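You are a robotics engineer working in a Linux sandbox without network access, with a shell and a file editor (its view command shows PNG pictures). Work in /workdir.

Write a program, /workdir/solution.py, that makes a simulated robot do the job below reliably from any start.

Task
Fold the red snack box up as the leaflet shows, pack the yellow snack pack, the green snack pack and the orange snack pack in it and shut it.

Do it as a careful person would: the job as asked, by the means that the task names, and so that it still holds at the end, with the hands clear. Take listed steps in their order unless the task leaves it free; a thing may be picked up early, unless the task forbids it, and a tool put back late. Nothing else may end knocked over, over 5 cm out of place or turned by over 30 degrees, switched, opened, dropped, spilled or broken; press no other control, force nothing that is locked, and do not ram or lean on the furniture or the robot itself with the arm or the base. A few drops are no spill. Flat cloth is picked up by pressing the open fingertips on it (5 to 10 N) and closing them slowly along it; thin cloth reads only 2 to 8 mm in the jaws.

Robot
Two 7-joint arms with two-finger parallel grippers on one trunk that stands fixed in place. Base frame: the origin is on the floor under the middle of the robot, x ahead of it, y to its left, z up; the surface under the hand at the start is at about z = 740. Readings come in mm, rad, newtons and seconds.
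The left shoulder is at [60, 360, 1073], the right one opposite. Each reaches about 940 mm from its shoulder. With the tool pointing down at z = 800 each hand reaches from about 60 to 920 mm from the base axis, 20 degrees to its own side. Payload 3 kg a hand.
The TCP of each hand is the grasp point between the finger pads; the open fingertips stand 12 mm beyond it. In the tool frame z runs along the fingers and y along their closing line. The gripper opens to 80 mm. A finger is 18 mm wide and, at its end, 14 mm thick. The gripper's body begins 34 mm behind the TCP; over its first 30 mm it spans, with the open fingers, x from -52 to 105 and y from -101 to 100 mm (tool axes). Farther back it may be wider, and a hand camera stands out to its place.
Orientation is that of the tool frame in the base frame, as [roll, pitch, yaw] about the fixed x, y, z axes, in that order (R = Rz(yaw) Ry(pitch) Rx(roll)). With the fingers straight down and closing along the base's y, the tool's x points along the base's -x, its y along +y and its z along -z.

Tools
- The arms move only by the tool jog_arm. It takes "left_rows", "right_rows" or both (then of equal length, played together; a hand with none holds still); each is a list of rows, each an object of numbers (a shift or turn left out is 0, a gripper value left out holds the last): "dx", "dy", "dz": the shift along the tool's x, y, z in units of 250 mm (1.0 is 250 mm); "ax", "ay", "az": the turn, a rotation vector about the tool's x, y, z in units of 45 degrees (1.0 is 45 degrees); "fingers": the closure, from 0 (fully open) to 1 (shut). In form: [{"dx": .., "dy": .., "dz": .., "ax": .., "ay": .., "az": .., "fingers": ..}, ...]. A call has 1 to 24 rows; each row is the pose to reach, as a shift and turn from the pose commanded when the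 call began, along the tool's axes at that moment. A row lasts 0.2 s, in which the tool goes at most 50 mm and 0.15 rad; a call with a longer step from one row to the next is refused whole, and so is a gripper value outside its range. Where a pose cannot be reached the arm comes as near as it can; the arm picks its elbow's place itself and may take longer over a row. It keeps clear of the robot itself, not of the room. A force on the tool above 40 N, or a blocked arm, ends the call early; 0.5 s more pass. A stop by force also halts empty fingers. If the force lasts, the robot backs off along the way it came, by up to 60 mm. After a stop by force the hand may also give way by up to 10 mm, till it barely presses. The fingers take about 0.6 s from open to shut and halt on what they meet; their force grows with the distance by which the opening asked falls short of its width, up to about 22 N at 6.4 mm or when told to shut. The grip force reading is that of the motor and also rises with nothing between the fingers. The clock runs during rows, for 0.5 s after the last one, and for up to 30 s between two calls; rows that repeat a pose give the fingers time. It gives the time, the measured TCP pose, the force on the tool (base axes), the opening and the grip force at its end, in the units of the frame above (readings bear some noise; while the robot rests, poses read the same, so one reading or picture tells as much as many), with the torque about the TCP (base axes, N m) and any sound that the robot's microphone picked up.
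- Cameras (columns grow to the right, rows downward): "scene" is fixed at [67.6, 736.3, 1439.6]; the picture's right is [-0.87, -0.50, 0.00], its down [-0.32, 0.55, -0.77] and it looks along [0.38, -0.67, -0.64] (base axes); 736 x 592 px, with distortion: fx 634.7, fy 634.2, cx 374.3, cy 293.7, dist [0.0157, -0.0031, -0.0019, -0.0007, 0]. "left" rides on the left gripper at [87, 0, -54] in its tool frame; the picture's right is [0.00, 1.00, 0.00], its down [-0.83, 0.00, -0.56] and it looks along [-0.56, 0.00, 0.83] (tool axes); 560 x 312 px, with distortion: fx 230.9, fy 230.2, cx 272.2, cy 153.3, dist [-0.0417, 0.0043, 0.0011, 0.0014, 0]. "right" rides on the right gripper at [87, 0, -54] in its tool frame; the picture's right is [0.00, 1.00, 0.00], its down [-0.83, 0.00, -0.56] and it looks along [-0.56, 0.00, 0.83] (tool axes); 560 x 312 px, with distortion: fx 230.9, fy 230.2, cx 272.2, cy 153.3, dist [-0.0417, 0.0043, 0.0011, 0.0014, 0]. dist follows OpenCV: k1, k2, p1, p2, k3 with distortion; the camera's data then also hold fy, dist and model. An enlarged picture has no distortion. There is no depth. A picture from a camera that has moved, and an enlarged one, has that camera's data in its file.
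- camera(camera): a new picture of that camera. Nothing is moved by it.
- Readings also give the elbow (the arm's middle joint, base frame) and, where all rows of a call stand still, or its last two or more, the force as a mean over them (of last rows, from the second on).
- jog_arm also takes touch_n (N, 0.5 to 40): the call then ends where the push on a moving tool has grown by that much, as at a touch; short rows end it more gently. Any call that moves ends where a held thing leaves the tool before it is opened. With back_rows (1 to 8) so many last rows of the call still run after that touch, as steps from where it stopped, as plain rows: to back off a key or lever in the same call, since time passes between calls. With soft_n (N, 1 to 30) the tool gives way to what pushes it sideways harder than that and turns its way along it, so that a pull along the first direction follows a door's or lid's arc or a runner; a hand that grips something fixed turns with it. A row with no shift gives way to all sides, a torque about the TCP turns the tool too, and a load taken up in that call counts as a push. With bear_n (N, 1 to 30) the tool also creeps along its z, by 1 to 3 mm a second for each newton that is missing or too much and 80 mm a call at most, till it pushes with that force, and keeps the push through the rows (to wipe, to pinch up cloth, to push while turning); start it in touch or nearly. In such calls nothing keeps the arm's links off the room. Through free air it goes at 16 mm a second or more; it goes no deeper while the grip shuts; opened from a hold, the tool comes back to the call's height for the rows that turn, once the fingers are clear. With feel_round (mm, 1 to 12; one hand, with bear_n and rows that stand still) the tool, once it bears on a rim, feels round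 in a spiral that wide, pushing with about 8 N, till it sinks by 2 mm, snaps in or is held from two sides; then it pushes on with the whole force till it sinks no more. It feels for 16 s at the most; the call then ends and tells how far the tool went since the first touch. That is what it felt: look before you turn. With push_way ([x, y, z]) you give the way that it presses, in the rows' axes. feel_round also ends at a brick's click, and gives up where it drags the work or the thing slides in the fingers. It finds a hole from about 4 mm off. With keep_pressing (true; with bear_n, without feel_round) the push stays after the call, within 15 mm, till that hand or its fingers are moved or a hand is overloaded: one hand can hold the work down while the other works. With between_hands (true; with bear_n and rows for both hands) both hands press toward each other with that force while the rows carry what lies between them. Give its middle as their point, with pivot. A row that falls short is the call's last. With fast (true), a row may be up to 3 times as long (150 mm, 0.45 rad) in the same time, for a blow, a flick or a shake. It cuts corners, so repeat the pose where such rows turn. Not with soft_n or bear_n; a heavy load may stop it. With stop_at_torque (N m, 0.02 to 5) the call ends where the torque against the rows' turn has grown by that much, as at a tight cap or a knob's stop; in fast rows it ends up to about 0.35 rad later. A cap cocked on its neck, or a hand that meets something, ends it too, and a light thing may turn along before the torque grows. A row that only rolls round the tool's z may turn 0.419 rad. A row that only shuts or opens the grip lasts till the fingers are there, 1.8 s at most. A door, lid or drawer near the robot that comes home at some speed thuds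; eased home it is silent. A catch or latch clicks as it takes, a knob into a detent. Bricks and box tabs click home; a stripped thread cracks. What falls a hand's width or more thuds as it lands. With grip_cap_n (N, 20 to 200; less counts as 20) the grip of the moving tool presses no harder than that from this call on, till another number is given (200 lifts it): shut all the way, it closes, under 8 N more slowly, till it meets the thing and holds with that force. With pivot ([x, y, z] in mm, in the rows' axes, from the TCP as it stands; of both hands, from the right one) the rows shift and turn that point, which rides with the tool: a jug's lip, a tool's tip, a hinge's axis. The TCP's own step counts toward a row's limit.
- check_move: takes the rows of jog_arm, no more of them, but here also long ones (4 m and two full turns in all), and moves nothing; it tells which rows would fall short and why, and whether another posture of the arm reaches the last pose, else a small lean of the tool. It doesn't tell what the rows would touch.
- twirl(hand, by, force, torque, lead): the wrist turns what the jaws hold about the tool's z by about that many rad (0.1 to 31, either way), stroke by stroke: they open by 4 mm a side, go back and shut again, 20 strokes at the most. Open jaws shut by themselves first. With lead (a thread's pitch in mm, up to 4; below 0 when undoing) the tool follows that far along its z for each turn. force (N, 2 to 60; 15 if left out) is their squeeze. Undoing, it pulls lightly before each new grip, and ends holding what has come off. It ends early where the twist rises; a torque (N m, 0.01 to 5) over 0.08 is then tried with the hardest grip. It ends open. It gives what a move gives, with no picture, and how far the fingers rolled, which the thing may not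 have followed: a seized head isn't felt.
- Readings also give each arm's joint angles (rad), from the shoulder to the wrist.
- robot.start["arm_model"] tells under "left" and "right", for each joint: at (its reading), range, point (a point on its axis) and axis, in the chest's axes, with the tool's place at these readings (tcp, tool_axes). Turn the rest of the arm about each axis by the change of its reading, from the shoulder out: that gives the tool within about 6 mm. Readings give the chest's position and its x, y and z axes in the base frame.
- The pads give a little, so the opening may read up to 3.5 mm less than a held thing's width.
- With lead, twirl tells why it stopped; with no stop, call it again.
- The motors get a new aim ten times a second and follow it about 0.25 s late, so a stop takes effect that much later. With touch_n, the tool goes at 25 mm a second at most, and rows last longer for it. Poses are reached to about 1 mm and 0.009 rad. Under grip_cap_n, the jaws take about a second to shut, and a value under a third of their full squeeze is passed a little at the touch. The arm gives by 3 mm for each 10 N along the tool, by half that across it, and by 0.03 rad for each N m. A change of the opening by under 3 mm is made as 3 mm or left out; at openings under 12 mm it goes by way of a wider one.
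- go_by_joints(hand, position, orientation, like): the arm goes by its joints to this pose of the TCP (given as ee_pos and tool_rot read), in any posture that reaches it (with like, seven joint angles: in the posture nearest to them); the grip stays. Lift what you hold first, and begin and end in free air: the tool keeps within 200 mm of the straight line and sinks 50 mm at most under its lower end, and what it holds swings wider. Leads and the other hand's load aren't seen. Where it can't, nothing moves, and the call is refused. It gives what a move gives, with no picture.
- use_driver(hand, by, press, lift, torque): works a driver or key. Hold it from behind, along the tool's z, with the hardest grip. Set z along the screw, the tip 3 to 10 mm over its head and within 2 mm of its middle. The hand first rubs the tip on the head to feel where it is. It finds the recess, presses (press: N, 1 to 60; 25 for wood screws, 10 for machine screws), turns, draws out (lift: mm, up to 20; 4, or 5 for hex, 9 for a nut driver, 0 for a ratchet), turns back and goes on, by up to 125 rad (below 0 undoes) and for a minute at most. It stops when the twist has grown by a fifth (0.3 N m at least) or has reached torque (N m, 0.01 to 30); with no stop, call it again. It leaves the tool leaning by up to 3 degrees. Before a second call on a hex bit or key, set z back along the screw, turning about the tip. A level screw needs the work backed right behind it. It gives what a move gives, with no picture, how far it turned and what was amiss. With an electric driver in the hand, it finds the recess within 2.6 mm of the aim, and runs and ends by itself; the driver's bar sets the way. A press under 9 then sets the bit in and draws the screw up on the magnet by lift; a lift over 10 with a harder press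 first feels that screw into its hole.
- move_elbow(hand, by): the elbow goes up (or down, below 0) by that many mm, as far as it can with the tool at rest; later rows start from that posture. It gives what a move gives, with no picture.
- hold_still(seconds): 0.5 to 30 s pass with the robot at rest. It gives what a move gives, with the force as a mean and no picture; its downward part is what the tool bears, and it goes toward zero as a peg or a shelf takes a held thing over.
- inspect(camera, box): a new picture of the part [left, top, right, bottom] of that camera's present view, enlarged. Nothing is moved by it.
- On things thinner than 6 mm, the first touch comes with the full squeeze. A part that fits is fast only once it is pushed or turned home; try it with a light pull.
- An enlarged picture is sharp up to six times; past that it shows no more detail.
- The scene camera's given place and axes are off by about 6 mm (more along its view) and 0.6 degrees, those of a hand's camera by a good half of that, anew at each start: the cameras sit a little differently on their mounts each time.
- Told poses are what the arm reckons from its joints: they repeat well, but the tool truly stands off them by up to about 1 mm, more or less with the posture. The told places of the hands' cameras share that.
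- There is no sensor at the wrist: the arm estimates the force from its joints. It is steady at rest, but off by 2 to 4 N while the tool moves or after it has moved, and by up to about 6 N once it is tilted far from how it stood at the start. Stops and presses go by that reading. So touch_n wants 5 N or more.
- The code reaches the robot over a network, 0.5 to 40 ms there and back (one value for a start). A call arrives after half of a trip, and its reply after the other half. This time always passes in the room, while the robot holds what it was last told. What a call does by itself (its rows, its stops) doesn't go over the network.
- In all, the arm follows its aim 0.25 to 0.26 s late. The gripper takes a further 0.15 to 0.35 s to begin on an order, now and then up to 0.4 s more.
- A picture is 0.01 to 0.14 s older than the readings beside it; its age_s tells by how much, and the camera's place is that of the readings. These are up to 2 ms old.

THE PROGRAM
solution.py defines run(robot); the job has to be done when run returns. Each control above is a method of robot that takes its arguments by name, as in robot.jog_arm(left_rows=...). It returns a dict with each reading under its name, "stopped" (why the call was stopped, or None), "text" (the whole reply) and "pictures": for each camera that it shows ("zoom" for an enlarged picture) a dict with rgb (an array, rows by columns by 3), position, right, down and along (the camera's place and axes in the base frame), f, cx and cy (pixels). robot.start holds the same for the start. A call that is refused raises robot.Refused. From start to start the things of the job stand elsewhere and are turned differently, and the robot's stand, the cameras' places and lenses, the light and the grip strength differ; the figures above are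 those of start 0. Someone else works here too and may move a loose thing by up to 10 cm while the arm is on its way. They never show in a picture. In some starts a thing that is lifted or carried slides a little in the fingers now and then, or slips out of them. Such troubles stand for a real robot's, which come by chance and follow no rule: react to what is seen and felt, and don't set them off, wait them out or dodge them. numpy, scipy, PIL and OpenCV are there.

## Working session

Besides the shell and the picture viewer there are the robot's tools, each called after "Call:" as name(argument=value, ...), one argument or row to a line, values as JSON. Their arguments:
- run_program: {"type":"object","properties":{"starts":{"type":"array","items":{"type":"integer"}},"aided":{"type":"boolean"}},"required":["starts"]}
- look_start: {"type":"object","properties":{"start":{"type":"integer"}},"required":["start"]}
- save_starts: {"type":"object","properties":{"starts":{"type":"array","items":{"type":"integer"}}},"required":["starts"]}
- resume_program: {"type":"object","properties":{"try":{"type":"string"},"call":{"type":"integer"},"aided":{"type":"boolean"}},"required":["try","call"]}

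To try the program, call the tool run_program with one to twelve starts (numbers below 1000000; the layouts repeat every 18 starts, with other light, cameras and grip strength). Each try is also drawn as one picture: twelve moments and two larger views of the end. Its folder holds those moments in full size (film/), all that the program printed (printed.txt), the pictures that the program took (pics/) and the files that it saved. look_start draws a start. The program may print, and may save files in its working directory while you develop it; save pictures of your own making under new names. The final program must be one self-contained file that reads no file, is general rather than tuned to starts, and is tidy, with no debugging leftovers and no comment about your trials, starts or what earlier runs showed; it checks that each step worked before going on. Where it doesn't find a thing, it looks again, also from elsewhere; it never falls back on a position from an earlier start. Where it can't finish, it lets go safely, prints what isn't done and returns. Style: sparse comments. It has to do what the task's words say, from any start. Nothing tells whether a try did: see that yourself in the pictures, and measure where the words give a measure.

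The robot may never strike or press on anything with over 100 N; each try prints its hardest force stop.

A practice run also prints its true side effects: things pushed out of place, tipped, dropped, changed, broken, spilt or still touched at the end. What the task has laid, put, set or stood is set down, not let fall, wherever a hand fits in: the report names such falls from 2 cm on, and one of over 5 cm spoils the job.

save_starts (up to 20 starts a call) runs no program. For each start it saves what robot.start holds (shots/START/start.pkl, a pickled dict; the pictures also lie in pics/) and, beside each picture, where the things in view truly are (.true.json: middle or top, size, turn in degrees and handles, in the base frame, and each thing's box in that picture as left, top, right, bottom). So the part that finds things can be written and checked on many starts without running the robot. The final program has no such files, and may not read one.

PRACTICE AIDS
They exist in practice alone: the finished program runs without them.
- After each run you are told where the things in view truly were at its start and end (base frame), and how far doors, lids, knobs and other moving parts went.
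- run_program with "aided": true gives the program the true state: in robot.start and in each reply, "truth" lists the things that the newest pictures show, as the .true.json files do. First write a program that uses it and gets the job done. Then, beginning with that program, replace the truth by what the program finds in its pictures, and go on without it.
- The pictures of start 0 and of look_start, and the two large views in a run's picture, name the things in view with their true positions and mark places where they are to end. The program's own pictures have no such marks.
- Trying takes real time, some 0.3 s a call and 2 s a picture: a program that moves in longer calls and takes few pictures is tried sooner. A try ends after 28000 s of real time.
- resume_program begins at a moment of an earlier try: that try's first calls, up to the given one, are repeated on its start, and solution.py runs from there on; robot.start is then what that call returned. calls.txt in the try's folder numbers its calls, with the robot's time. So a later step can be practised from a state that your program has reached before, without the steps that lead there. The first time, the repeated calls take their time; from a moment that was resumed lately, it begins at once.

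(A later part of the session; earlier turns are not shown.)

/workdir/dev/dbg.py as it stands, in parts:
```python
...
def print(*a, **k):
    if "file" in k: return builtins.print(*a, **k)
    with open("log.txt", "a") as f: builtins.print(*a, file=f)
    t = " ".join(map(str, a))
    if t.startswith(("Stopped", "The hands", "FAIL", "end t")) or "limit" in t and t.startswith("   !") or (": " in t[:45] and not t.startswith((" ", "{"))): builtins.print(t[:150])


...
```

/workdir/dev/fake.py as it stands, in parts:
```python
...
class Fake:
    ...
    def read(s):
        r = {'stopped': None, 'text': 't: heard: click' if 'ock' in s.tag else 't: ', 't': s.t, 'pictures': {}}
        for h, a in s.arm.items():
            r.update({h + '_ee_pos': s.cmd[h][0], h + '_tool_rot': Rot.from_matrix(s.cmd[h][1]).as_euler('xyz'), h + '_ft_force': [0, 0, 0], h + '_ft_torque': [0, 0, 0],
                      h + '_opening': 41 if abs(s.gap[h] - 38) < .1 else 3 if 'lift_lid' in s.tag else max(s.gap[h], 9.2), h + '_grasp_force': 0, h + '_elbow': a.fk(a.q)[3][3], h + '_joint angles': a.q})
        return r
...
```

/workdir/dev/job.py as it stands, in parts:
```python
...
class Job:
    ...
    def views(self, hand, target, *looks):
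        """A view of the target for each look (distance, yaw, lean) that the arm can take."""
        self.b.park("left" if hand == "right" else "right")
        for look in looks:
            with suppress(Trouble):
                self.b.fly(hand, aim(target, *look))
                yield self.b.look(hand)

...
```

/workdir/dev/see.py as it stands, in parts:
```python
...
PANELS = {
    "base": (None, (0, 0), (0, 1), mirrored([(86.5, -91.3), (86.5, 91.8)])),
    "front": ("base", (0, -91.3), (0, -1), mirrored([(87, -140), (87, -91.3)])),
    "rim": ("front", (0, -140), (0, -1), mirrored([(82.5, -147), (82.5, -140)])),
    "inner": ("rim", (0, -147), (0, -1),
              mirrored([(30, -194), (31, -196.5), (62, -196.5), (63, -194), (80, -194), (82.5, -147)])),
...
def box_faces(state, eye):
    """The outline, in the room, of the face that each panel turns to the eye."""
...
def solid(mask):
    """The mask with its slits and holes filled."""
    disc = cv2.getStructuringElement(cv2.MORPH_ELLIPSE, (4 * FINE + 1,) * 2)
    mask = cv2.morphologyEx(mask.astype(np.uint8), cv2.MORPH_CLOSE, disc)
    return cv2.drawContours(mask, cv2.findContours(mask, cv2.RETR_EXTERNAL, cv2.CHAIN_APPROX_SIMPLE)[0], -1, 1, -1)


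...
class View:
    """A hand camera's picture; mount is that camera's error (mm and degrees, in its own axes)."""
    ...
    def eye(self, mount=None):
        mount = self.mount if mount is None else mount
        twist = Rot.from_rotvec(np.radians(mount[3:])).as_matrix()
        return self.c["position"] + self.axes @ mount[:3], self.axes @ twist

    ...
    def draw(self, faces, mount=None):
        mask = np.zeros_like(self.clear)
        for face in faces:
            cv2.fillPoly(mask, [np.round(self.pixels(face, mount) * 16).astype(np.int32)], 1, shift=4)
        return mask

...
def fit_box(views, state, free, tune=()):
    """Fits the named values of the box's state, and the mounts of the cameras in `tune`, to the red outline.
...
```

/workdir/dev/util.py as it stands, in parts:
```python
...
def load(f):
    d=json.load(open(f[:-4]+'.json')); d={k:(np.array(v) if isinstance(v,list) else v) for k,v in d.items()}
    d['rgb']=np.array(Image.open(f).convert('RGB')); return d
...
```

```bash
cd /workdir/dev && grep SEE ../runs/100_start11/log.txt | cut -c1-100 | tail -32; echo; grep SEE ../runs/100_start8/log.txt | tail -8; cat > v18.py <<'E'
import pickle,sys,glob
for f in ('lib.py','see.py'): exec(open(f).read())
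def show(d,i):
    e=pickle.load(open('../runs/%s/views.pkl'%d,'rb'))[i]
    v=View(e['hand'],e['cam'],e['pose'],e['gap'],e['mount']); st=e['state']
    im=v.rgb.clip(0,255).astype(np.uint8).copy()
    cv2.drawContours(im,cv2.findContours(v.red,cv2.RETR_LIST,cv2.CHAIN_APPROX_NONE)[0],-1,(0,255,0),2)
    cv2.drawContours(im,cv2.findContours(solid(v.draw(box_faces(st,v.eye()[0]))),cv2.RETR_LIST,cv2.CHAIN_APPROX_NONE)[0],-1,(0,0,255),2)
    return cv2.resize(im,None,fx=.5,fy=.5,interpolation=cv2.INTER_AREA)
a=sys.argv[1:]
ims=[show(a[k],int(a[k+1])) for k in range(0,len(a),2)]
if len(ims)%2: ims.append(ims[0]*0)
cv2.imwrite('/tmp/m.png',np.vstack([np.hstack(ims[k:k+2]) for k in range(0,len(ims),2)])[:,:,::-1])
E
python3 v18.py 100_start11 26 100_start11 27 100_start11 28 100_start8 67 100_start8 68 100_start8 69
```

```text
SEE#0 l share 1.00 at 445.4 165.2 0.2 err 0.4 2.2 0.2 
SEE#1 l share 1.00 at 446.4 165.8 0.3 err 1.4 2.8 0.3 
SEE#8 r share 1.00 at 445.0 164.0 0.0 err 0.0 1.0 0.0 
SEE#10 l share 1.00 at 445.4 164.2 0.1 err 0.4 1.2 0.1 
SEE#11 l share 1.00 at 397.4 175.3 -0.1 err 0.4 0.3 -0.1 
SEE#12 l share 1.00 at 397.7 175.0 -0.2 err -0.3 1.0 -0.2 nS=-1(0) nFE=0(0) nBE=1(0)
SEE#13 l share 0.94 at 400.2 174.1 -0.4 err 0.2 0.1 -0.4 nS=92(92) nFE=-37(-38) nBE=13(-38)
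SEE#14 l share 0.90 at 399.3 175.7 -0.4 err 0.3 0.7 0.6 fS=90(90) fFE=-29(-27) fBE=-33(-31)
SEE#15 l share 0.98 at 398.3 175.8 -0.7 err 0.3 0.8 0.3 nS=74(74) fS=82(82)
SEE#16 l share 0.87 at 397.9 175.2 -0.9 err -0.1 0.2 0.1 nS=74(74) fS=83(82)
SEE#17 l share 0.98 at 398.7 176.4 -0.7 err 0.7 0.4 0.3 nS=74(74) fS=90(90)
SEE#18 l share 0.97 at 399.1 176.4 -0.7 err 0.1 0.4 0.3 FW=3(1) WT=15(11) IW=-8(0)
SEE#20 l share 0.98 at 399.3 176.9 -0.7 err 0.3 0.9 0.3 
SEE#21 l share 0.84 at 399.0 176.8 -0.7 err 1.0 0.8 0.3 FW=48(51) WT=41(41) IW=11(6)
SEE#22 l share 0.82 at 397.8 177.6 -0.9 err 0.8 0.6 0.1 FW=88(90) WT=88(80) IW=90(99)
SEE#23 l share 0.82 at 397.9 177.5 -0.9 err 0.9 0.5 0.1 FW=89(89) WT=89(87) IW=90(92)
SEE#25 l share 0.81 at 392.7 151.4 -0.1 err 0.7 0.4 -0.1 
SEE#26 l share 0.77 at 393.2 153.3 -0.1 err 1.2 1.3 -0.1 BW=35(34) LID=1(1) FL=2(1)
SEE#27 l share 0.79 at 392.2 153.1 -0.2 err 0.2 1.1 -0.2 BW=35(34) LID=1(1) FL=-4(1)
SEE#28 l share 0.80 at 391.8 153.0 -0.2 err -0.2 1.0 -0.2 BW=35(34) LID=0(1) FL=0(1)
SEE#29 l share 0.78 at 392.7 153.2 -0.2 err 0.7 1.2 -0.2 BW=35(34) LID=1(1) FL=1(1)
SEE#30 l share 0.77 at 391.9 153.1 -0.2 err -0.1 1.1 -0.2 BW=35(34) LID=1(1) FL=-4(1)
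SEE#31 l share 0.80 at 392.1 152.6 -0.1 err 0.1 0.6 -0.1 BW=35(34) LID=0(1) FL=0(1)

SEE#64 l share 0.83 at 419.3 -78.0 -0.3 err 0.3 0.0 -0.3 fW=97(96)
SEE#65 l share 0.83 at 419.9 -77.0 -0.4 err -0.1 -0.0 -0.4 FL=75(74)
SEE#66 l share 0.81 at 461.0 -75.9 -0.4 err 0.0 0.1 -0.4 
SEE#67 l share 0.74 at 460.5 -72.9 -0.8 err -0.5 2.1 0.2 BW=55(69) LID=40(45) FL=75(75)
SEE#68 l share 0.77 at 460.8 -74.7 -0.8 err -0.2 0.3 0.2 BW=57(69) LID=37(45) FL=78(75)
SEE#69 l share 0.74 at 460.5 -74.0 -0.8 err -0.5 1.0 0.2 BW=53(69) LID=43(45) FL=33(75)
SEE#70 l share 0.76 at 461.0 -74.2 -1.0 err 0.0 0.8 -0.0 BW=55(69) LID=40(45) FL=116(75)
SEE#71 l share 0.77 at 460.8 -75.0 -0.8 err -0.2 -0.0 0.2 BW=56(69) LID=38(45) FL=77(75)
```

View /tmp/m.png

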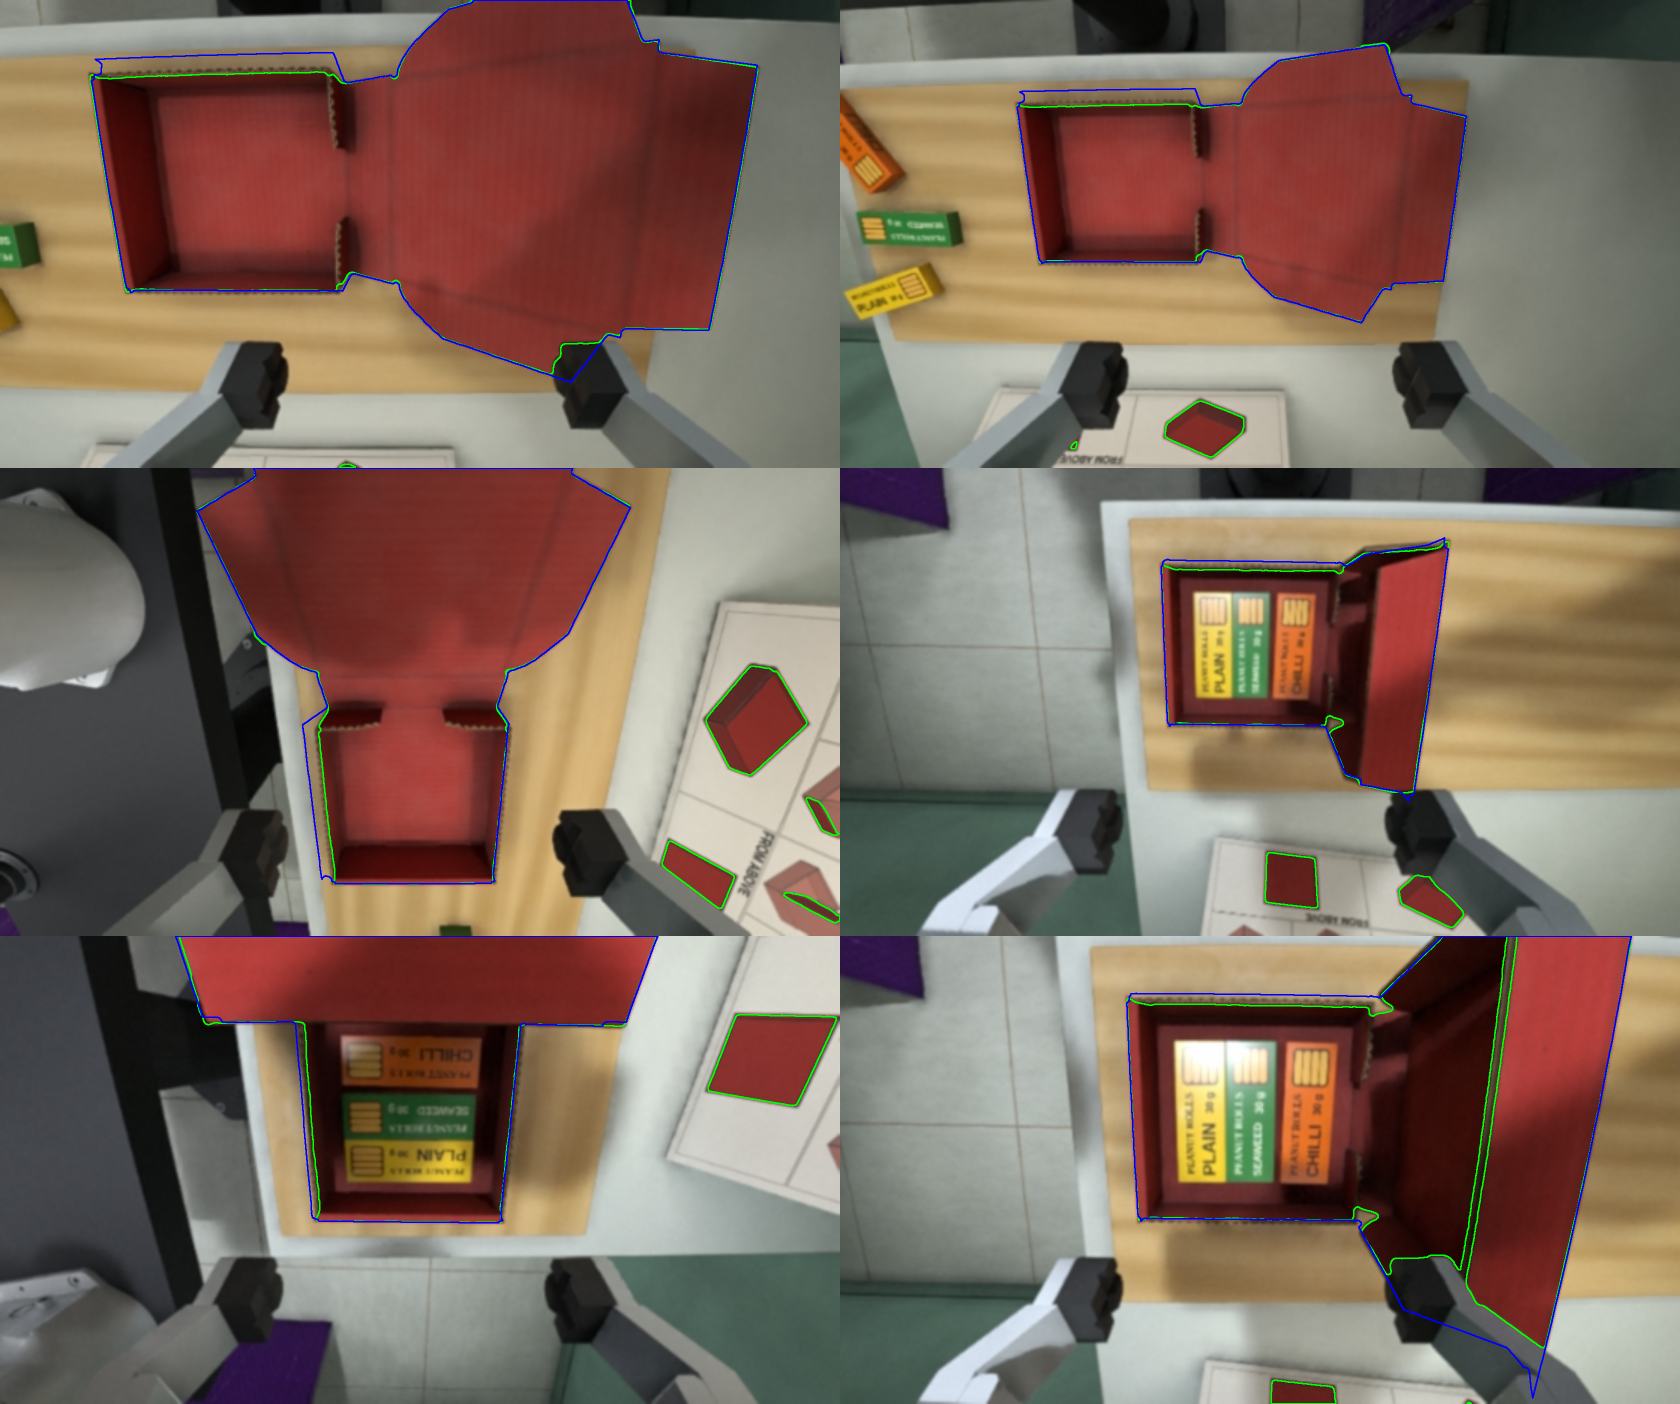

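```bash
cd /workdir/dev && cat fold.py; grep -h "SEE" ../runs/100_start8/log.txt | cut -c1-110 | sed -n 5,30p
```

```text
# ---------------------------------------------------------------- folding

CORNER = vec(-9, -14, 12)
SQUARE = {"left": -90, "right": 90}
FRONT_U = -12


def land(b, h, pose):
    """Sets the fingertips on the card."""
    p, R, gap = pose
    b.move(h, [(p + 70 * Z, R, gap), (p + 7 * Z, R, gap)])
    if not b.touch(h, 16, 7):
        raise Trouble("no card under the fingers")


def hold(b, h, pose, out=0.0):
    b.fly(h, (pose[0] + 140 * Z, *pose[1:]), out)
    land(b, h, pose)
    b.bear(h, HOLD_N, keep_pressing=True)
    b.holder = h


def hold_lid(b, F, board):
    """Holds the flat lid down, as far out as the board backs it."""
    v = np.clip(BOARD[1] / 2 - 12 - board.local(F.o)[1], 260, 290); st(b, "lid held at %.0f" % v)
    hold(b, "left", F.pose((0, v, 3), -90, (0, 18), 80))


def feel_board(b, F):
    """The height of the board under the blank."""
    land(b, "left", F.pose((0, 0, 3), gap=80))
    level = b.point("left")[2] - 3; st(b, "landed %.1f" % level, "left")
    b.release("left")
    return level


def drag_blank(b, way):
    """Draws the blank through the frames in `way`."""
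    land(b, "left", way[0].pose((0, 30, 3), gap=80))
    b.bear("left", 15)
    z = way[0].local(b.cmd["left"][0])[2] - TIP[2]
    b.move("left", [G.pose((0, 30, z)) for G in way], 6, bear_n=15); st(b, "dragged", "left")
    b.release("left")


def fold_panel(b, h, H, width, push, top, side=0):
    """Folds a panel to `top` and lets it spring back. H lies on its hinge, with x away from the panel.
    The finger presses into the edge by `push`; more would slide the card under the other hand."""
    spin = 90 if top > 130 else 0

    def at(x, z, a=0, most=20):
        yaw, lean = 90 - spin * np.interp(a, (55, 115), (0, 1)), np.interp(a, (22, 50), (0, most))
        return H.pose((x, 9, z), yaw, (-lean, side), 0, CORNER)

    def arc(a):
        c, s = cs(a)
        back = np.interp(a, (20, 45, 70, 90, 130), (-4, -2, 1.5, 1.5, 0))
        m, n = cs(np.interp(a, (22, 50, 70, 180), (90, 70, 70, 180)))
        return at(-width * c + 9 * m - back * n, max(floor + 2, 1.5 + width * s - 9 * n - back * m), a)

    b.move(h, [at(-width - 8, 70), at(-width - 8, 6)])
    b.touch(h, 10)
    floor = H.local(b.point(h, CORNER))[2]
    # Friction lifts the edge; it stays high enough for the finger to get under it.
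    b.move(h, [at(-width - 6, floor + 0.3), at(push - width, floor + 0.3)], 2.5); st(b, "in z0=%.1f" % floor, h, H, CORNER)
    angles = (3, 6, 10, 15, 20, 26, 32, 38, 44, 50, 56)
    b.move(h, [at((push - width) * cs(a)[0], floor + (width - push) * cs(a)[1]) for a in angles]); st(b, "up", h, H, CORNER)
    b.move(h, [at(-width - 8, 0.75 * width), at(-width - 8, floor + 2)], 12); st(b, "out")
    b.move(h, [arc(a) for a in range(18, 56, 5)], 5); st(b, "53", h, H, CORNER)
    b.move(h, [arc(58 + (top - 58) * cs(a)[1]) for a in range(0, 91, 3)]); st(b, "top", h, H, CORNER)
    b.wait(3 if spin else 2); st(b, "held", h, H, CORNER)
    if spin:
        away = [at(-14, 42, 115, 12), at(-18, 100, 115, np.interp(H.o[0], (320, 460), (6, 16)))]
        b.move(h, [arc(a) for a in np.linspace(top, 115, 5)] + away, 12); st(b, "rest")
    else:
        b.move(h, [arc(a) for a in np.linspace(top, 70, 6)] + [at(-36, 30, 70), at(-50, 70, 70)], 12); st(b, "rest")


def fold_lengthwise(b, F, su, v, hinge, width, top=168):
    """Stands up a side or a wing, while the other hand holds the card down across from it."""
    out = np.interp(F.world((0, v, 0))[1], (130, 240), (0.5, 0.25))
    if su < 0:
        h = "right"
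        hold(b, "left", F.pose((hinge - 37, v, 5), -180, (20, 0), 80), out=out)
        b.move(h, [F.pose((-hinge - width - 30, v - 60, 110), 90, gap=0)])
    else:
        h = "left"
        b.fly(h, F.pose((140, v + 110, 130), -90), out)
        hold(b, "right", F.pose((41 - hinge, v, 5), 0, (-15, 0), 80))
    fold_panel(b, h, F.sub((su * hinge, v, 0), 90 + su * 90), width, 5 if su < 0 else 4.2, top)
    b.release(b.holder)


def fold_ear(b, h, F, su, sv, start, top=160):
    """Turns the ear at the corner su, sv inwards between the finger pads."""
    def at(a, gap, z=25.5):
        r = np.interp(a, (60, 120), (40, 52 if sv < 0 else 49))
        along = vec(-su * cs(a)[1], sv * cs(a)[0])
        lean = vec(2 if su > 0 else np.interp(a, (30, 80), (4, -2)), 0)
        if h == "right" and sv > 0:
            lean -= along * np.interp(a, (40, 90), (7, 0))
        return F.pose((*(vec(su * (86.5 + z / 30), sv * 88.4) + r * along), z), SQUARE[h] + su * sv * a, lean, gap)

    start, gap = (max(start, -12), 76) if start < 30 else (start, 30)
    b.move(h, [at(start, gap, 75), at(start, gap)], 20)
    b.grip(h, 6)
    b.move(h, [at(a, 6) for a in np.linspace(start, top, 27)]); st(b, "ear top", h, F)
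    b.wait(4); st(b, "held", h, F)
    b.move(h, [at(a, 6) for a in np.linspace(top, 100, 10)])
    b.move(h, [at(100, 36)])
    b.move(h, [at(100, 36, 85)]); st(b, "ear rest")


def square_side(b, h, F, su):
    def at(u, z):
        return F.pose((su * (u + 14), 50 if h == "left" else -20, z), SQUARE[h], gap=0)

    b.move(h, [at(106, 85), at(106, 38), at(85.5, 38)], 15); st(b, "nudge", h, F)
    b.move(h, [at(106, 38), at(106, 90)], 25); st(b, "nudged")


def fold_ears(b, h, F, board, corners):
    ready = F.pose((corners[0][0] * 100, corners[0][1] * 130, 130), SQUARE[h], gap=40)
    if h == "right":
        hold_lid(b, F, board)
        b.move(h, [ready])
    else:
        b.fly(h, ready, out=0.3)
        hold(b, "right", F.pose((0, -170, 3), 90, (0, -15), 80))
    for su, sv, start in corners:
        fold_ear(b, h, F, su, sv, start)
        if sv > 0:
            square_side(b, h, F, su)
    b.release(b.holder)


def roll_front(b, F, start):
    """Lifts the front wall, which is raised by `start`, and rolls the inner wall over the ears."""
    h, floor = "right", 0

    def outer(v, z, lean=0, gap=0):
        return F.pose((FRONT_U, v, z), 0, (0, lean), gap, (0, gap / 2 + 14, 12))

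    def arc(a, r, gap=0):
        return outer(-91.3 - r * cs(a)[0], floor + r * cs(a)[1], -min(30, a), gap)

    b.move(h, [outer(-202, 110), outer(-202, 32 if start < 12 else 80)])
    if start < 12:
        if b.move(h, [outer(-202, 6)], 4, touch_n=8):
            raise Trouble("something lies right before the blank")
        b.touch(h, 12)
        floor = F.local(b.point(h))[2]
        # As with the sides, friction lifts the edge till it stays high enough to get under.
        b.move(h, [outer(-200, floor + 0.3), outer(-190, floor + 0.1)], 2.5); st(b, "in z0=%.1f" % floor, h, F)
        angles = (2, 4, 7, 10, 14, 18, 22, 26, 30, 35, 40, 44, 48, 52, 52)
        b.move(h, [arc(a, np.interp(a, (0, 25, 35, 52), (98.7, 99.5, 98, 88))) for a in angles]); st(b, "52", h, F)
    under = [outer(-205, 8), outer(-193, 11, -10), outer(-183, 21, -20)] if start < 28 else [outer(-200, 36, -25)]
    b.move(h, [outer(-205, 45, -20), under[0]], 12); st(b, "out", h, F)
    b.move(h, under[1:] + [outer(-174, 35.5, -25), outer(-166.5, 45, -27)], 4); st(b, "under", h, F)
    b.move(h, [arc(a, 84) for a in range(35, 56, 5)]); st(b, "55", h, F)
    b.move(h, [b.shifted(h, gap=60)] * 2)
    b.move(h, [arc(a, 83, 60) for a in (76, 80, 85, 90)]); st(b, "90", h, F)
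    for v, z, gap in ((-80, 80, 60), (-69, 74, 60), (-62, 67, 50), (-56, 62, 43), (-50, 58, 38)):
        b.move(h, [outer(v, z, -30, gap)], 7); st(b, "roll", h, F)


def tuck_front(b, F):
    """Brings the inner wall down, pinches it upright and presses its tabs home with the palm."""
    h = "right"
    for z, lean, gap in ((30, 27, 38), (26, 22, 38), (20, 14, 34), (13, 8, 31), (6, 0, 31), (9, 0, 31)):
        b.move(h, [F.pose((FRONT_U, -92.8, z), 0, (0, -lean), gap, (0, -gap / 2, 12))], 4); st(b, "down%d" % z, h, F)
    # The pinch jerks the card sideways, so the hand that holds it down only hovers from here on.
    b.shift("left", (0.3 * HOLD_N + 3) * Z); st(b, "hover", "left", F)
    for _ in range(6):
        # Rocking takes the tabs' weight off the base.
        v = -94 + max(b.opening(h) - 6, 9) / 2
        b.move(h, [F.pose((FRONT_U, v, 10), 0, (0, -lean), 0) for lean in (0, 0, 0, 2, 4, 6, 8, 10, 10, 6, 3, 0, 0)]); st(b, "pinch", h, F)
        if b.opening(h) < 10.2:
            break
    if not 6 < b.opening(h) < 10.2:
        raise Trouble("the inner wall isn't upright between the fingers")
    if not b.clicked:
        b.move(h, [F.pose((FRONT_U, -89.5, 9.5))])
        b.ease_grip(h, 15); st(b, "eased %.0f" % b.now["right_grasp_force"])
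        for force in (19, 29):
            b.bear(h, force, 10); st(b, "palm", h, F)
            if b.clicked:
                break
        b.shift(h, force / 3 * Z)
    b.grip(h, 60)
    b.release(h, 80)


def fold_front(b, F, start):
    b.clicked = False
    hold(b, "left", F.pose((15, 130, 3), -180, gap=80), out=0.45)
    roll_front(b, F, start)
    tuck_front(b, F)
    b.release("left", 100); st(b, "released")


def seat_front(b, F):
    h = "right"
    b.park("left")
    for u in (-46, 46):
        b.move(h, [F.pose((u, -83, z), 90, gap=0) for z in (100, 58)])
        b.touch(h, 10, 7)
        b.bear(h, 15, 8); st(b, "seat", h, F)
        b.release(h, 50)


def crease_flap(b, F, top=130):
    b.move("left", [F.pose((20, 420, 120), 0, (12, 0), 0)])
    hold(b, "right", F.pose((0, 172, 3), 90, (0, -10), 50, (9, 0, 12)))
    fold_panel(b, "left", F.sub((1, 313.8, 0), -90), 39.2, 3.5, top, side=12)
    b.release("right", 110)


def pinch_front(b, F, u=0):
    b.move("right", [F.pose((u, -88, z), gap=22) for z in (110, 60)])
    b.move("right", [F.pose((u, -88, 26), gap=22)], 15)
    if not 5 < b.grip("right", 0) < 13:
        raise Trouble("the front wall isn't between the fingers")


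def free_front(b):
    b.grip("right", 20)
    b.move("right", [b.shifted("right", z * Z, gap) for z, gap in ((8, 20), (8, 80), (8, 80), (8, 80), (40, 80))])


def draw_tray(b, F, G):
    b.park("left")
    pinch_front(b, F); st(b, "pinched %.1f" % b.opening("right"), "right", F)
    b.move("right", [G.pose((0, -88, 26.3))], 15)
    free_front(b); st(b, "drawn")
SEE#11 l share 0.97 at 428.4 189.0 -1.1 err 0.4 1.0 -0.1 
SEE#12 l share 0.98 at 421.8 199.6 -0.8 err -0.2 0.6 0.2 
SEE#13 l share 0.98 at 418.5 203.1 -0.5 err 0.5 1.1 -0.5 
SEE#14 l share 0.97 at 421.0 202.7 -0.6 err 0.0 0.7 -0.6 nS=19(20) nFE=0(0) nBE=2(0)
SEE#15 l share 0.90 at 424.9 202.8 -0.8 err 0.9 0.8 0.2 nS=93(92) nFE=-37(-38) nBE=14(-39)
SEE#16 l share 0.89 at 424.5 203.8 -0.7 err 0.5 0.8 0.3 fS=24(22) fFE=-2(0) fBE=-1(0)
SEE#17 l share 0.90 at 424.7 205.3 -0.7 err 0.7 1.3 0.3 fS=90(90) fFE=-29(-27) fBE=-34(-32)
SEE#18 l share 0.96 at 424.7 205.6 -0.6 err 0.7 0.6 0.4 nS=92(92) fS=90(90)
SEE#19 l share 0.70 at 424.2 205.1 -0.7 err 0.2 0.1 0.3 nS=92(92) fS=90(90)
SEE#20 l share 0.84 at 425.4 205.6 -0.8 err 1.4 0.6 0.2 nS=93(92) fS=90(90)
SEE#21 l share 0.92 at 423.5 205.2 -0.8 err -0.5 0.2 0.2 nS=179(92) fS=90(90)
SEE#22 l share 0.97 at 425.0 205.4 -0.9 err 1.0 0.4 0.1 nS=93(92) fS=84(84)
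SEE#23 l share 0.86 at 424.6 204.8 -1.0 err 0.6 -0.2 0.0 nS=92(92) fS=84(84)
SEE#24 l share 0.91 at 425.2 205.4 -0.9 err 1.2 0.4 0.1 nS=94(92) fS=84(84)
SEE#25 l share 0.98 at 425.9 206.4 -0.9 err 0.9 0.4 0.1 nS=85(85) fS=84(84)
SEE#26 l share 0.98 at 425.9 206.2 -0.9 err 0.9 0.2 0.1 nS=85(85) fS=84(84)
SEE#27 l share 0.98 at 426.2 206.3 -0.8 err 0.2 0.3 0.2 nS=85(85) fS=91(91)
SEE#28 l share 0.97 at 426.8 207.7 -0.9 err 0.8 0.7 0.1 FW=29(27) WT=14(24) IW=7(1)
SEE#29 l share 0.83 at 426.6 209.5 -1.0 err 0.6 0.5 -0.0 FW=89(90) WT=89(80) IW=90(98)
SEE#30 l share 0.83 at 427.4 209.3 -1.2 err 0.4 0.3 -0.2 FW=88(89) WT=89(88) IW=90(91)
SEE#33 l share 0.82 at 416.6 148.5 -0.5 err -0.4 0.5 -0.5 
SEE#34 l share 0.82 at 416.6 148.2 -0.6 err -0.4 0.2 -0.6 BW=2(-0) LID=-3(0) FL=0(0)
SEE#35 l share 0.79 at 417.4 149.5 -0.7 err 0.4 0.5 0.3 BW=35(34) LID=1(1) FL=1(1)
SEE#36 l share 0.82 at 416.0 149.9 -0.7 err -1.0 0.9 0.3 BW=34(34) LID=1(1) FL=-4(1)
SEE#37 l share 0.82 at 418.0 151.0 -1.0 err 0.0 1.0 0.0 BW=4(2) LID=-4(-1) FL=1(1)
SEE#39 r share 0.83 at 417.7 150.6 -0.9 err -0.3 0.6 0.1 
```

```bash
cd /workdir/dev && cat > v19.py <<'E'
import re,glob,collections
n=0; sh=collections.defaultdict(list)
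for d in sorted(glob.glob('../runs/*/log.txt')):
    if int(d[8:11])<76: continue
    stage=''
    for l in open(d):
        if l.startswith('==='): stage=l[4:l.find(' call')]
        if l.startswith('SEE'):
            s=float(l.split()[3]); n+=1; sh[stage].append(s)
            bad=[m for m in re.findall(r'(\w+)=(-?\d+)\((-?\d+|\?)\)',l) if 'E' not in m[0] and (m[2]!='?' and abs(int(m[1])-int(m[2]))>18 or not -15<int(m[1])<135)]
            if bad and s>0.8: print(d[8:-8],stage,l.split()[0],s,bad)
print(n)
import numpy as np
for k,v in sh.items(): print(k,len(v),np.percentile(v,[0,5,25,50,100]).round(2))
E
python3 v19.py | tail -50
```

```text
094_start0 lock the front wall SEE#1 0.95 [('FW', '32', '51'), ('WT', '-5', '48'), ('IW', '88', '1')]
094_start0 lock the front wall SEE#2 0.98 [('IW', '91', '2')]
094_start0 lock the front wall SEE#3 0.98 [('IW', '90', '2')]
098_start2 lock the front wall SEE#0 0.85 [('WT', '53', '23'), ('IW', '106', '-1')]
099_start13 lock the front wall SEE#26 0.81 [('WT', '93', '10'), ('IW', '-72', '34')]
099_start13 lock the front wall SEE#29 0.85 [('WT', '154', '26'), ('IW', '90', '34')]
099_start13 lock the front wall SEE#30 0.85 [('WT', '88', '26'), ('IW', '90', '34')]
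099_start13 lock the front wall SEE#31 0.86 [('WT', '85', '26'), ('IW', '90', '34')]
099_start4 fold the sides SEE#13 0.88 [('fS', '47', '1')]
099_start6 fold the sides SEE#14 0.84 [('fS', '47', '1')]
099_start6 fold the sides SEE#16 0.89 [('fS', '35', '12')]
100_start14 fold the wings and the flap SEE#39 0.95 [('nW', '40', '0')]
100_start6 fold the sides SEE#13 0.89 [('fS', '47', '1')]
100_start8 fold the ears SEE#21 0.92 [('nS', '179', '92')]
569
find the blank 60 [0.99 1.   1.   1.   1.  ]
draw the blank clear 50 [0.97 0.98 1.   1.   1.  ]
fold the sides 51 [0.84 0.89 0.9  0.93 1.  ]
fold the ears 57 [0.7  0.84 0.96 0.98 0.99]
lock the front wall 85 [0.81 0.82 0.97 0.98 0.99]
pack the snacks 138 [0.68 0.82 0.94 0.98 1.  ]
fold the back wall 56 [0.16 0.78 0.9  0.98 0.99]
fold the wings and the flap 56 [0.67 0.82 0.96 0.99 1.  ]
shut the lid 16 [0.74 0.74 0.77 1.   1.  ]
```

```bash
cd /workdir/dev && cat > v20.py <<'E'
import pickle,sys,glob,collections
for f in ('lib.py','see.py'): exec(open(f).read())
def one(d):
    out=[]
    for i,e in enumerate(pickle.load(open(d,'rb'))):
        if 'state' not in e or e['stage'] in ('find the blank','draw the blank clear','fold the sides','fold the ears') or e['share']>0.88: continue
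        if e['state'].get('front',0)<80: continue
        v=View(e['hand'],e['cam'],e['pose'],e['gap'],e['mount'])
        st,sh=fit_box([v],{**e['state'],'near side':90,'far side':90,**{n:90 for n in PANELS if 'ear' in n.split()}},('x','y','yaw')+e['panels'])
        t=e['truth'].get('box')
        out.append('%d%s %.2f>%.2f'%(i,e['stage'][:1]+e['stage'].split()[2][:1],e['share'],sh)+(' e%.0f'%np.hypot(st['x']-t['centre'][0],st['y']-t['centre'][1]) if t else ''))
    return d[8:-10]+' '+' | '.join(out)
from multiprocessing import Pool
with Pool(2) as p: print(*p.map(one,sorted(glob.glob('../runs/08[359]_*/views.pkl')+glob.glob('../runs/099_*/views.pkl')+glob.glob('../runs/100_*/views.pkl'))),sep='\n')
E
time python3 v20.py
```

```text
083_start0 39fw 0.83>0.80 e2
083_start15 
083_start2 29ps 0.88>0.87 e1 | 30ps 0.86>0.86 e1
083_start3 
083_start5 
083_start7 
099_start13 
099_start4 38ps 0.87>0.85 e1 | 39fw 0.87>0.82 e2
099_start6 
099_start9 
100_start11 22lf 0.82>0.98 e1 | 23lf 0.82>0.98 e1 | 25fb 0.81>0.98 e1 | 26fb 0.77>0.97 e2 | 27fb 0.79>0.96 e2 | 28fb 0.80>1.00 e1 | 29fb 0.78>0.98 e2 | 30fb 0.77>0.96 e1 | 31fb 0.80>1.00 e1
100_start14 
100_start6 42ps 0.88>0.87 e0 | 44ps 0.87>0.86 e1
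100_start8 29lf 0.83>0.90 e1 | 30lf 0.83>0.90 e0 | 33fb 0.82>0.97 e1 | 34fb 0.82>0.84 e1 | 35fb 0.79>0.86 e2 | 36fb 0.82>0.91 e1 | 37fb 0.82>0.93 e2 | 39ps 0.83>0.95 e1 | 40ps 0.85>0.93 e2 | 41ps 0.86>0.94 e2 | 42ps 0.81>0.94 e1 | 43ps 0.85>0.94 e2 | 44ps 0.74>0.82 e2 | 45ps 0.82>0.96 e1 | 47ps 0.82>0.88 e1 | 48ps 0.69>0.82 e1 | 49ps 0.84>0.92 e2 | 50ps 0.85>0.93 e2 | 51ps 0.68>0.74 e3 | 52ps 0.69>0.80 e1 | 53ps 0.85>0.92 e2 | 56ps 0.69>0.80 e1 | 57ps 0.85>0.88 e2 | 58ps 0.69>0.75 e1 | 59ps 0.84>0.92 e2 | 60fw 0.67>0.67 e1 | 61fw 0.81>0.83 e3 | 62fw 0.83>0.88 e2 | 63fw 0.83>0.89 e2 | 64fw 0.83>0.89 e3 | 65fw 0.83>0.91 e2 | 66fw 0.81>0.83 e0 | 67sl 0.74>0.75 e2 | 68sl 0.77>0.89 e0 | 69sl 0.74>0.75 e1 | 70sl 0.76>0.74 e1 | 71sl 0.77>0.91 e0
real	0m12.718s
user	0m15.902s
sys	0m0.738s
```

```bash
cd /workdir/dev && head -14 ../runs/100_start8/log.txt | cut -c1-220; for d in ../runs/099_* ../runs/100_* ../runs/083_*; do echo $d $(grep -m1 landed $d/log.txt | cut -c1-14) $(grep -m1 "^{'left" $d/log.txt | tr -s ' '); done; python3 v18.py 100_start8 60 100_start8 51 100_start8 34 100_start8 66
```

```text
=== find the blank call 0 t=0
SEE#0 l share 1.00 at 482.7 158.8 -0.0 err -3.3 -0.2 -0.0 
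SEE#1 l share 1.00 at 483.0 159.7 0.0 err -3.0 0.7 0.0 
landed 752.4 t=11 [481.9 158.5 755.4] F[ 0.2 -0.2  1.6] gap 80.0/0N box 486,159,753 y0 t0 
SEE#8 r share 1.00 at 486.7 159.6 -0.0 err 0.7 0.6 -0.0 
{'left': array([ 0.8,  4.2,  0.2,  0. , -0. , -0. ]), 'right': array([ 0.3,  0.8, -6. ,  0.2,  0.4, -0.2])}
board [487.  167.7 752.4] 0.0 ([486.0, 166.0, 746.0], -90.0)
=== draw the blank clear call 24 t=35
PACKS#9 y [  92. -350.] err [1. 1.] 0 | g [   2. -292.] err [2. 2.] 2 | o [ -99. -226.] err [2. 2.] 0
goal [417.  205.5 752.4] 0.0
SEE#10 l share 1.00 at 487.2 159.3 -0.1 err 1.2 0.3 -0.1 
dragged t=57 [421.  235.1 755.3] F[ 5.9  1.7 13.7] gap 80.0/0N box 430,188,753 y-1 t0 
SEE#11 l share 0.97 at 428.4 189.0 -1.1 err 0.4 1.0 -0.1 
dragged t=70 [421.7 235.1 755.3] F[ 5.5  0.1 15.2] gap 80.0/0N box 424,199,753 y-1 t0 
../runs/099_start13 landed 752.7 t {'left': array([ 0.7, 4.3, 2.3, -0.1, -0.2, 0.1]), 'right': array([ 3.2, -1.3, -0.7, -0.4, -0.4, 0.3])}
../runs/099_start4 landed 752.4 t {'left': array([ 3.8, 1.3, -4.4, 0.5, 0.1, 0. ]), 'right': array([-1.1, 0.5, 1. , -0.2, 0.2, -0.1])}
../runs/099_start6 landed 752.3 t {'left': array([1.7, 4.6, 3.2, 0. , 0.1, 0.3]), 'right': array([-1.8, -1.1, -0.2, -0.2, 0.3, 0.2])}
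../runs/099_start9 landed 752.0 t {'left': array([ 0.5, -0.2, 0.2, 0.1, 0.1, 0.2]), 'right': array([-3.6, -1.4, -5.5, 0.3, -0.2, 0. ])}
../runs/100_start11 landed 752.6 t {'left': array([-1. , -0.9, 1.9, 0.1, -0.1, 0.2]), 'right': array([-0.7, -2.2, -4.2, 0. , -0. , -0.2])}
../runs/100_start14 landed 752.5 t {'left': array([ 2.5, 0.4, 6.7, -0.2, -0.3, -0. ]), 'right': array([ 0.8, -0.3, -1.6, -0.5, -0. , 0.7])}
../runs/100_start6 landed 752.5 t {'left': array([1.9, 4.7, 3. , 0. , 0.1, 0.3]), 'right': array([-1.3, -0.9, -0.3, -0.1, 0.3, 0.2])}
../runs/100_start8 landed 752.4 t {'left': array([ 0.8, 4.2, 0.2, 0. , -0. , -0. ]), 'right': array([ 0.3, 0.8, -6. , 0.2, 0.4, -0.2])}
../runs/083_start0 landed 752.0 t {'left': array([-1.1, 1.4, 1.3, 0.2, 0.1, -0.2]), 'right': array([-4.1, -2.8, 3.5, -0.2, -0.3, -0.4])}
../runs/083_start15 landed 752.3 t {'left': array([-0.8, -0.9, -7.1, 0.2, 0.1, 0.3]), 'right': array([-1.3, -1.5, 1.4, 0.2, 0.3, 0.1])}
../runs/083_start2 landed 752.6 t {'left': array([-4.3, -1.4, -2. , 0.3, 0.3, -0.6]), 'right': array([-1. , -5.6, -2.5, -0.4, 0.2, -0.2])}
../runs/083_start3 landed 752.1 t {'left': array([ 4.8, 0.9, 6. , -0.1, 0.1, 0.1]), 'right': array([ 1.5, 0.3, -3. , 0. , -0.1, -0.1])}
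../runs/083_start5 landed 752.6 t {'left': array([ 5.4, 1.1, -2.6, 0.2, -0.4, -0.1]), 'right': array([ 1.6, -1.1, -1.3, -0.1, -0.1, 0.2])}
../runs/083_start7 landed 752.6 t {'left': array([ 0.5, 1.6, -1.4, -0.1, -0.2, 0. ]), 'right': array([-0.2, -1.5, -1.9, -0.2, 0.1, 0.1])}
```

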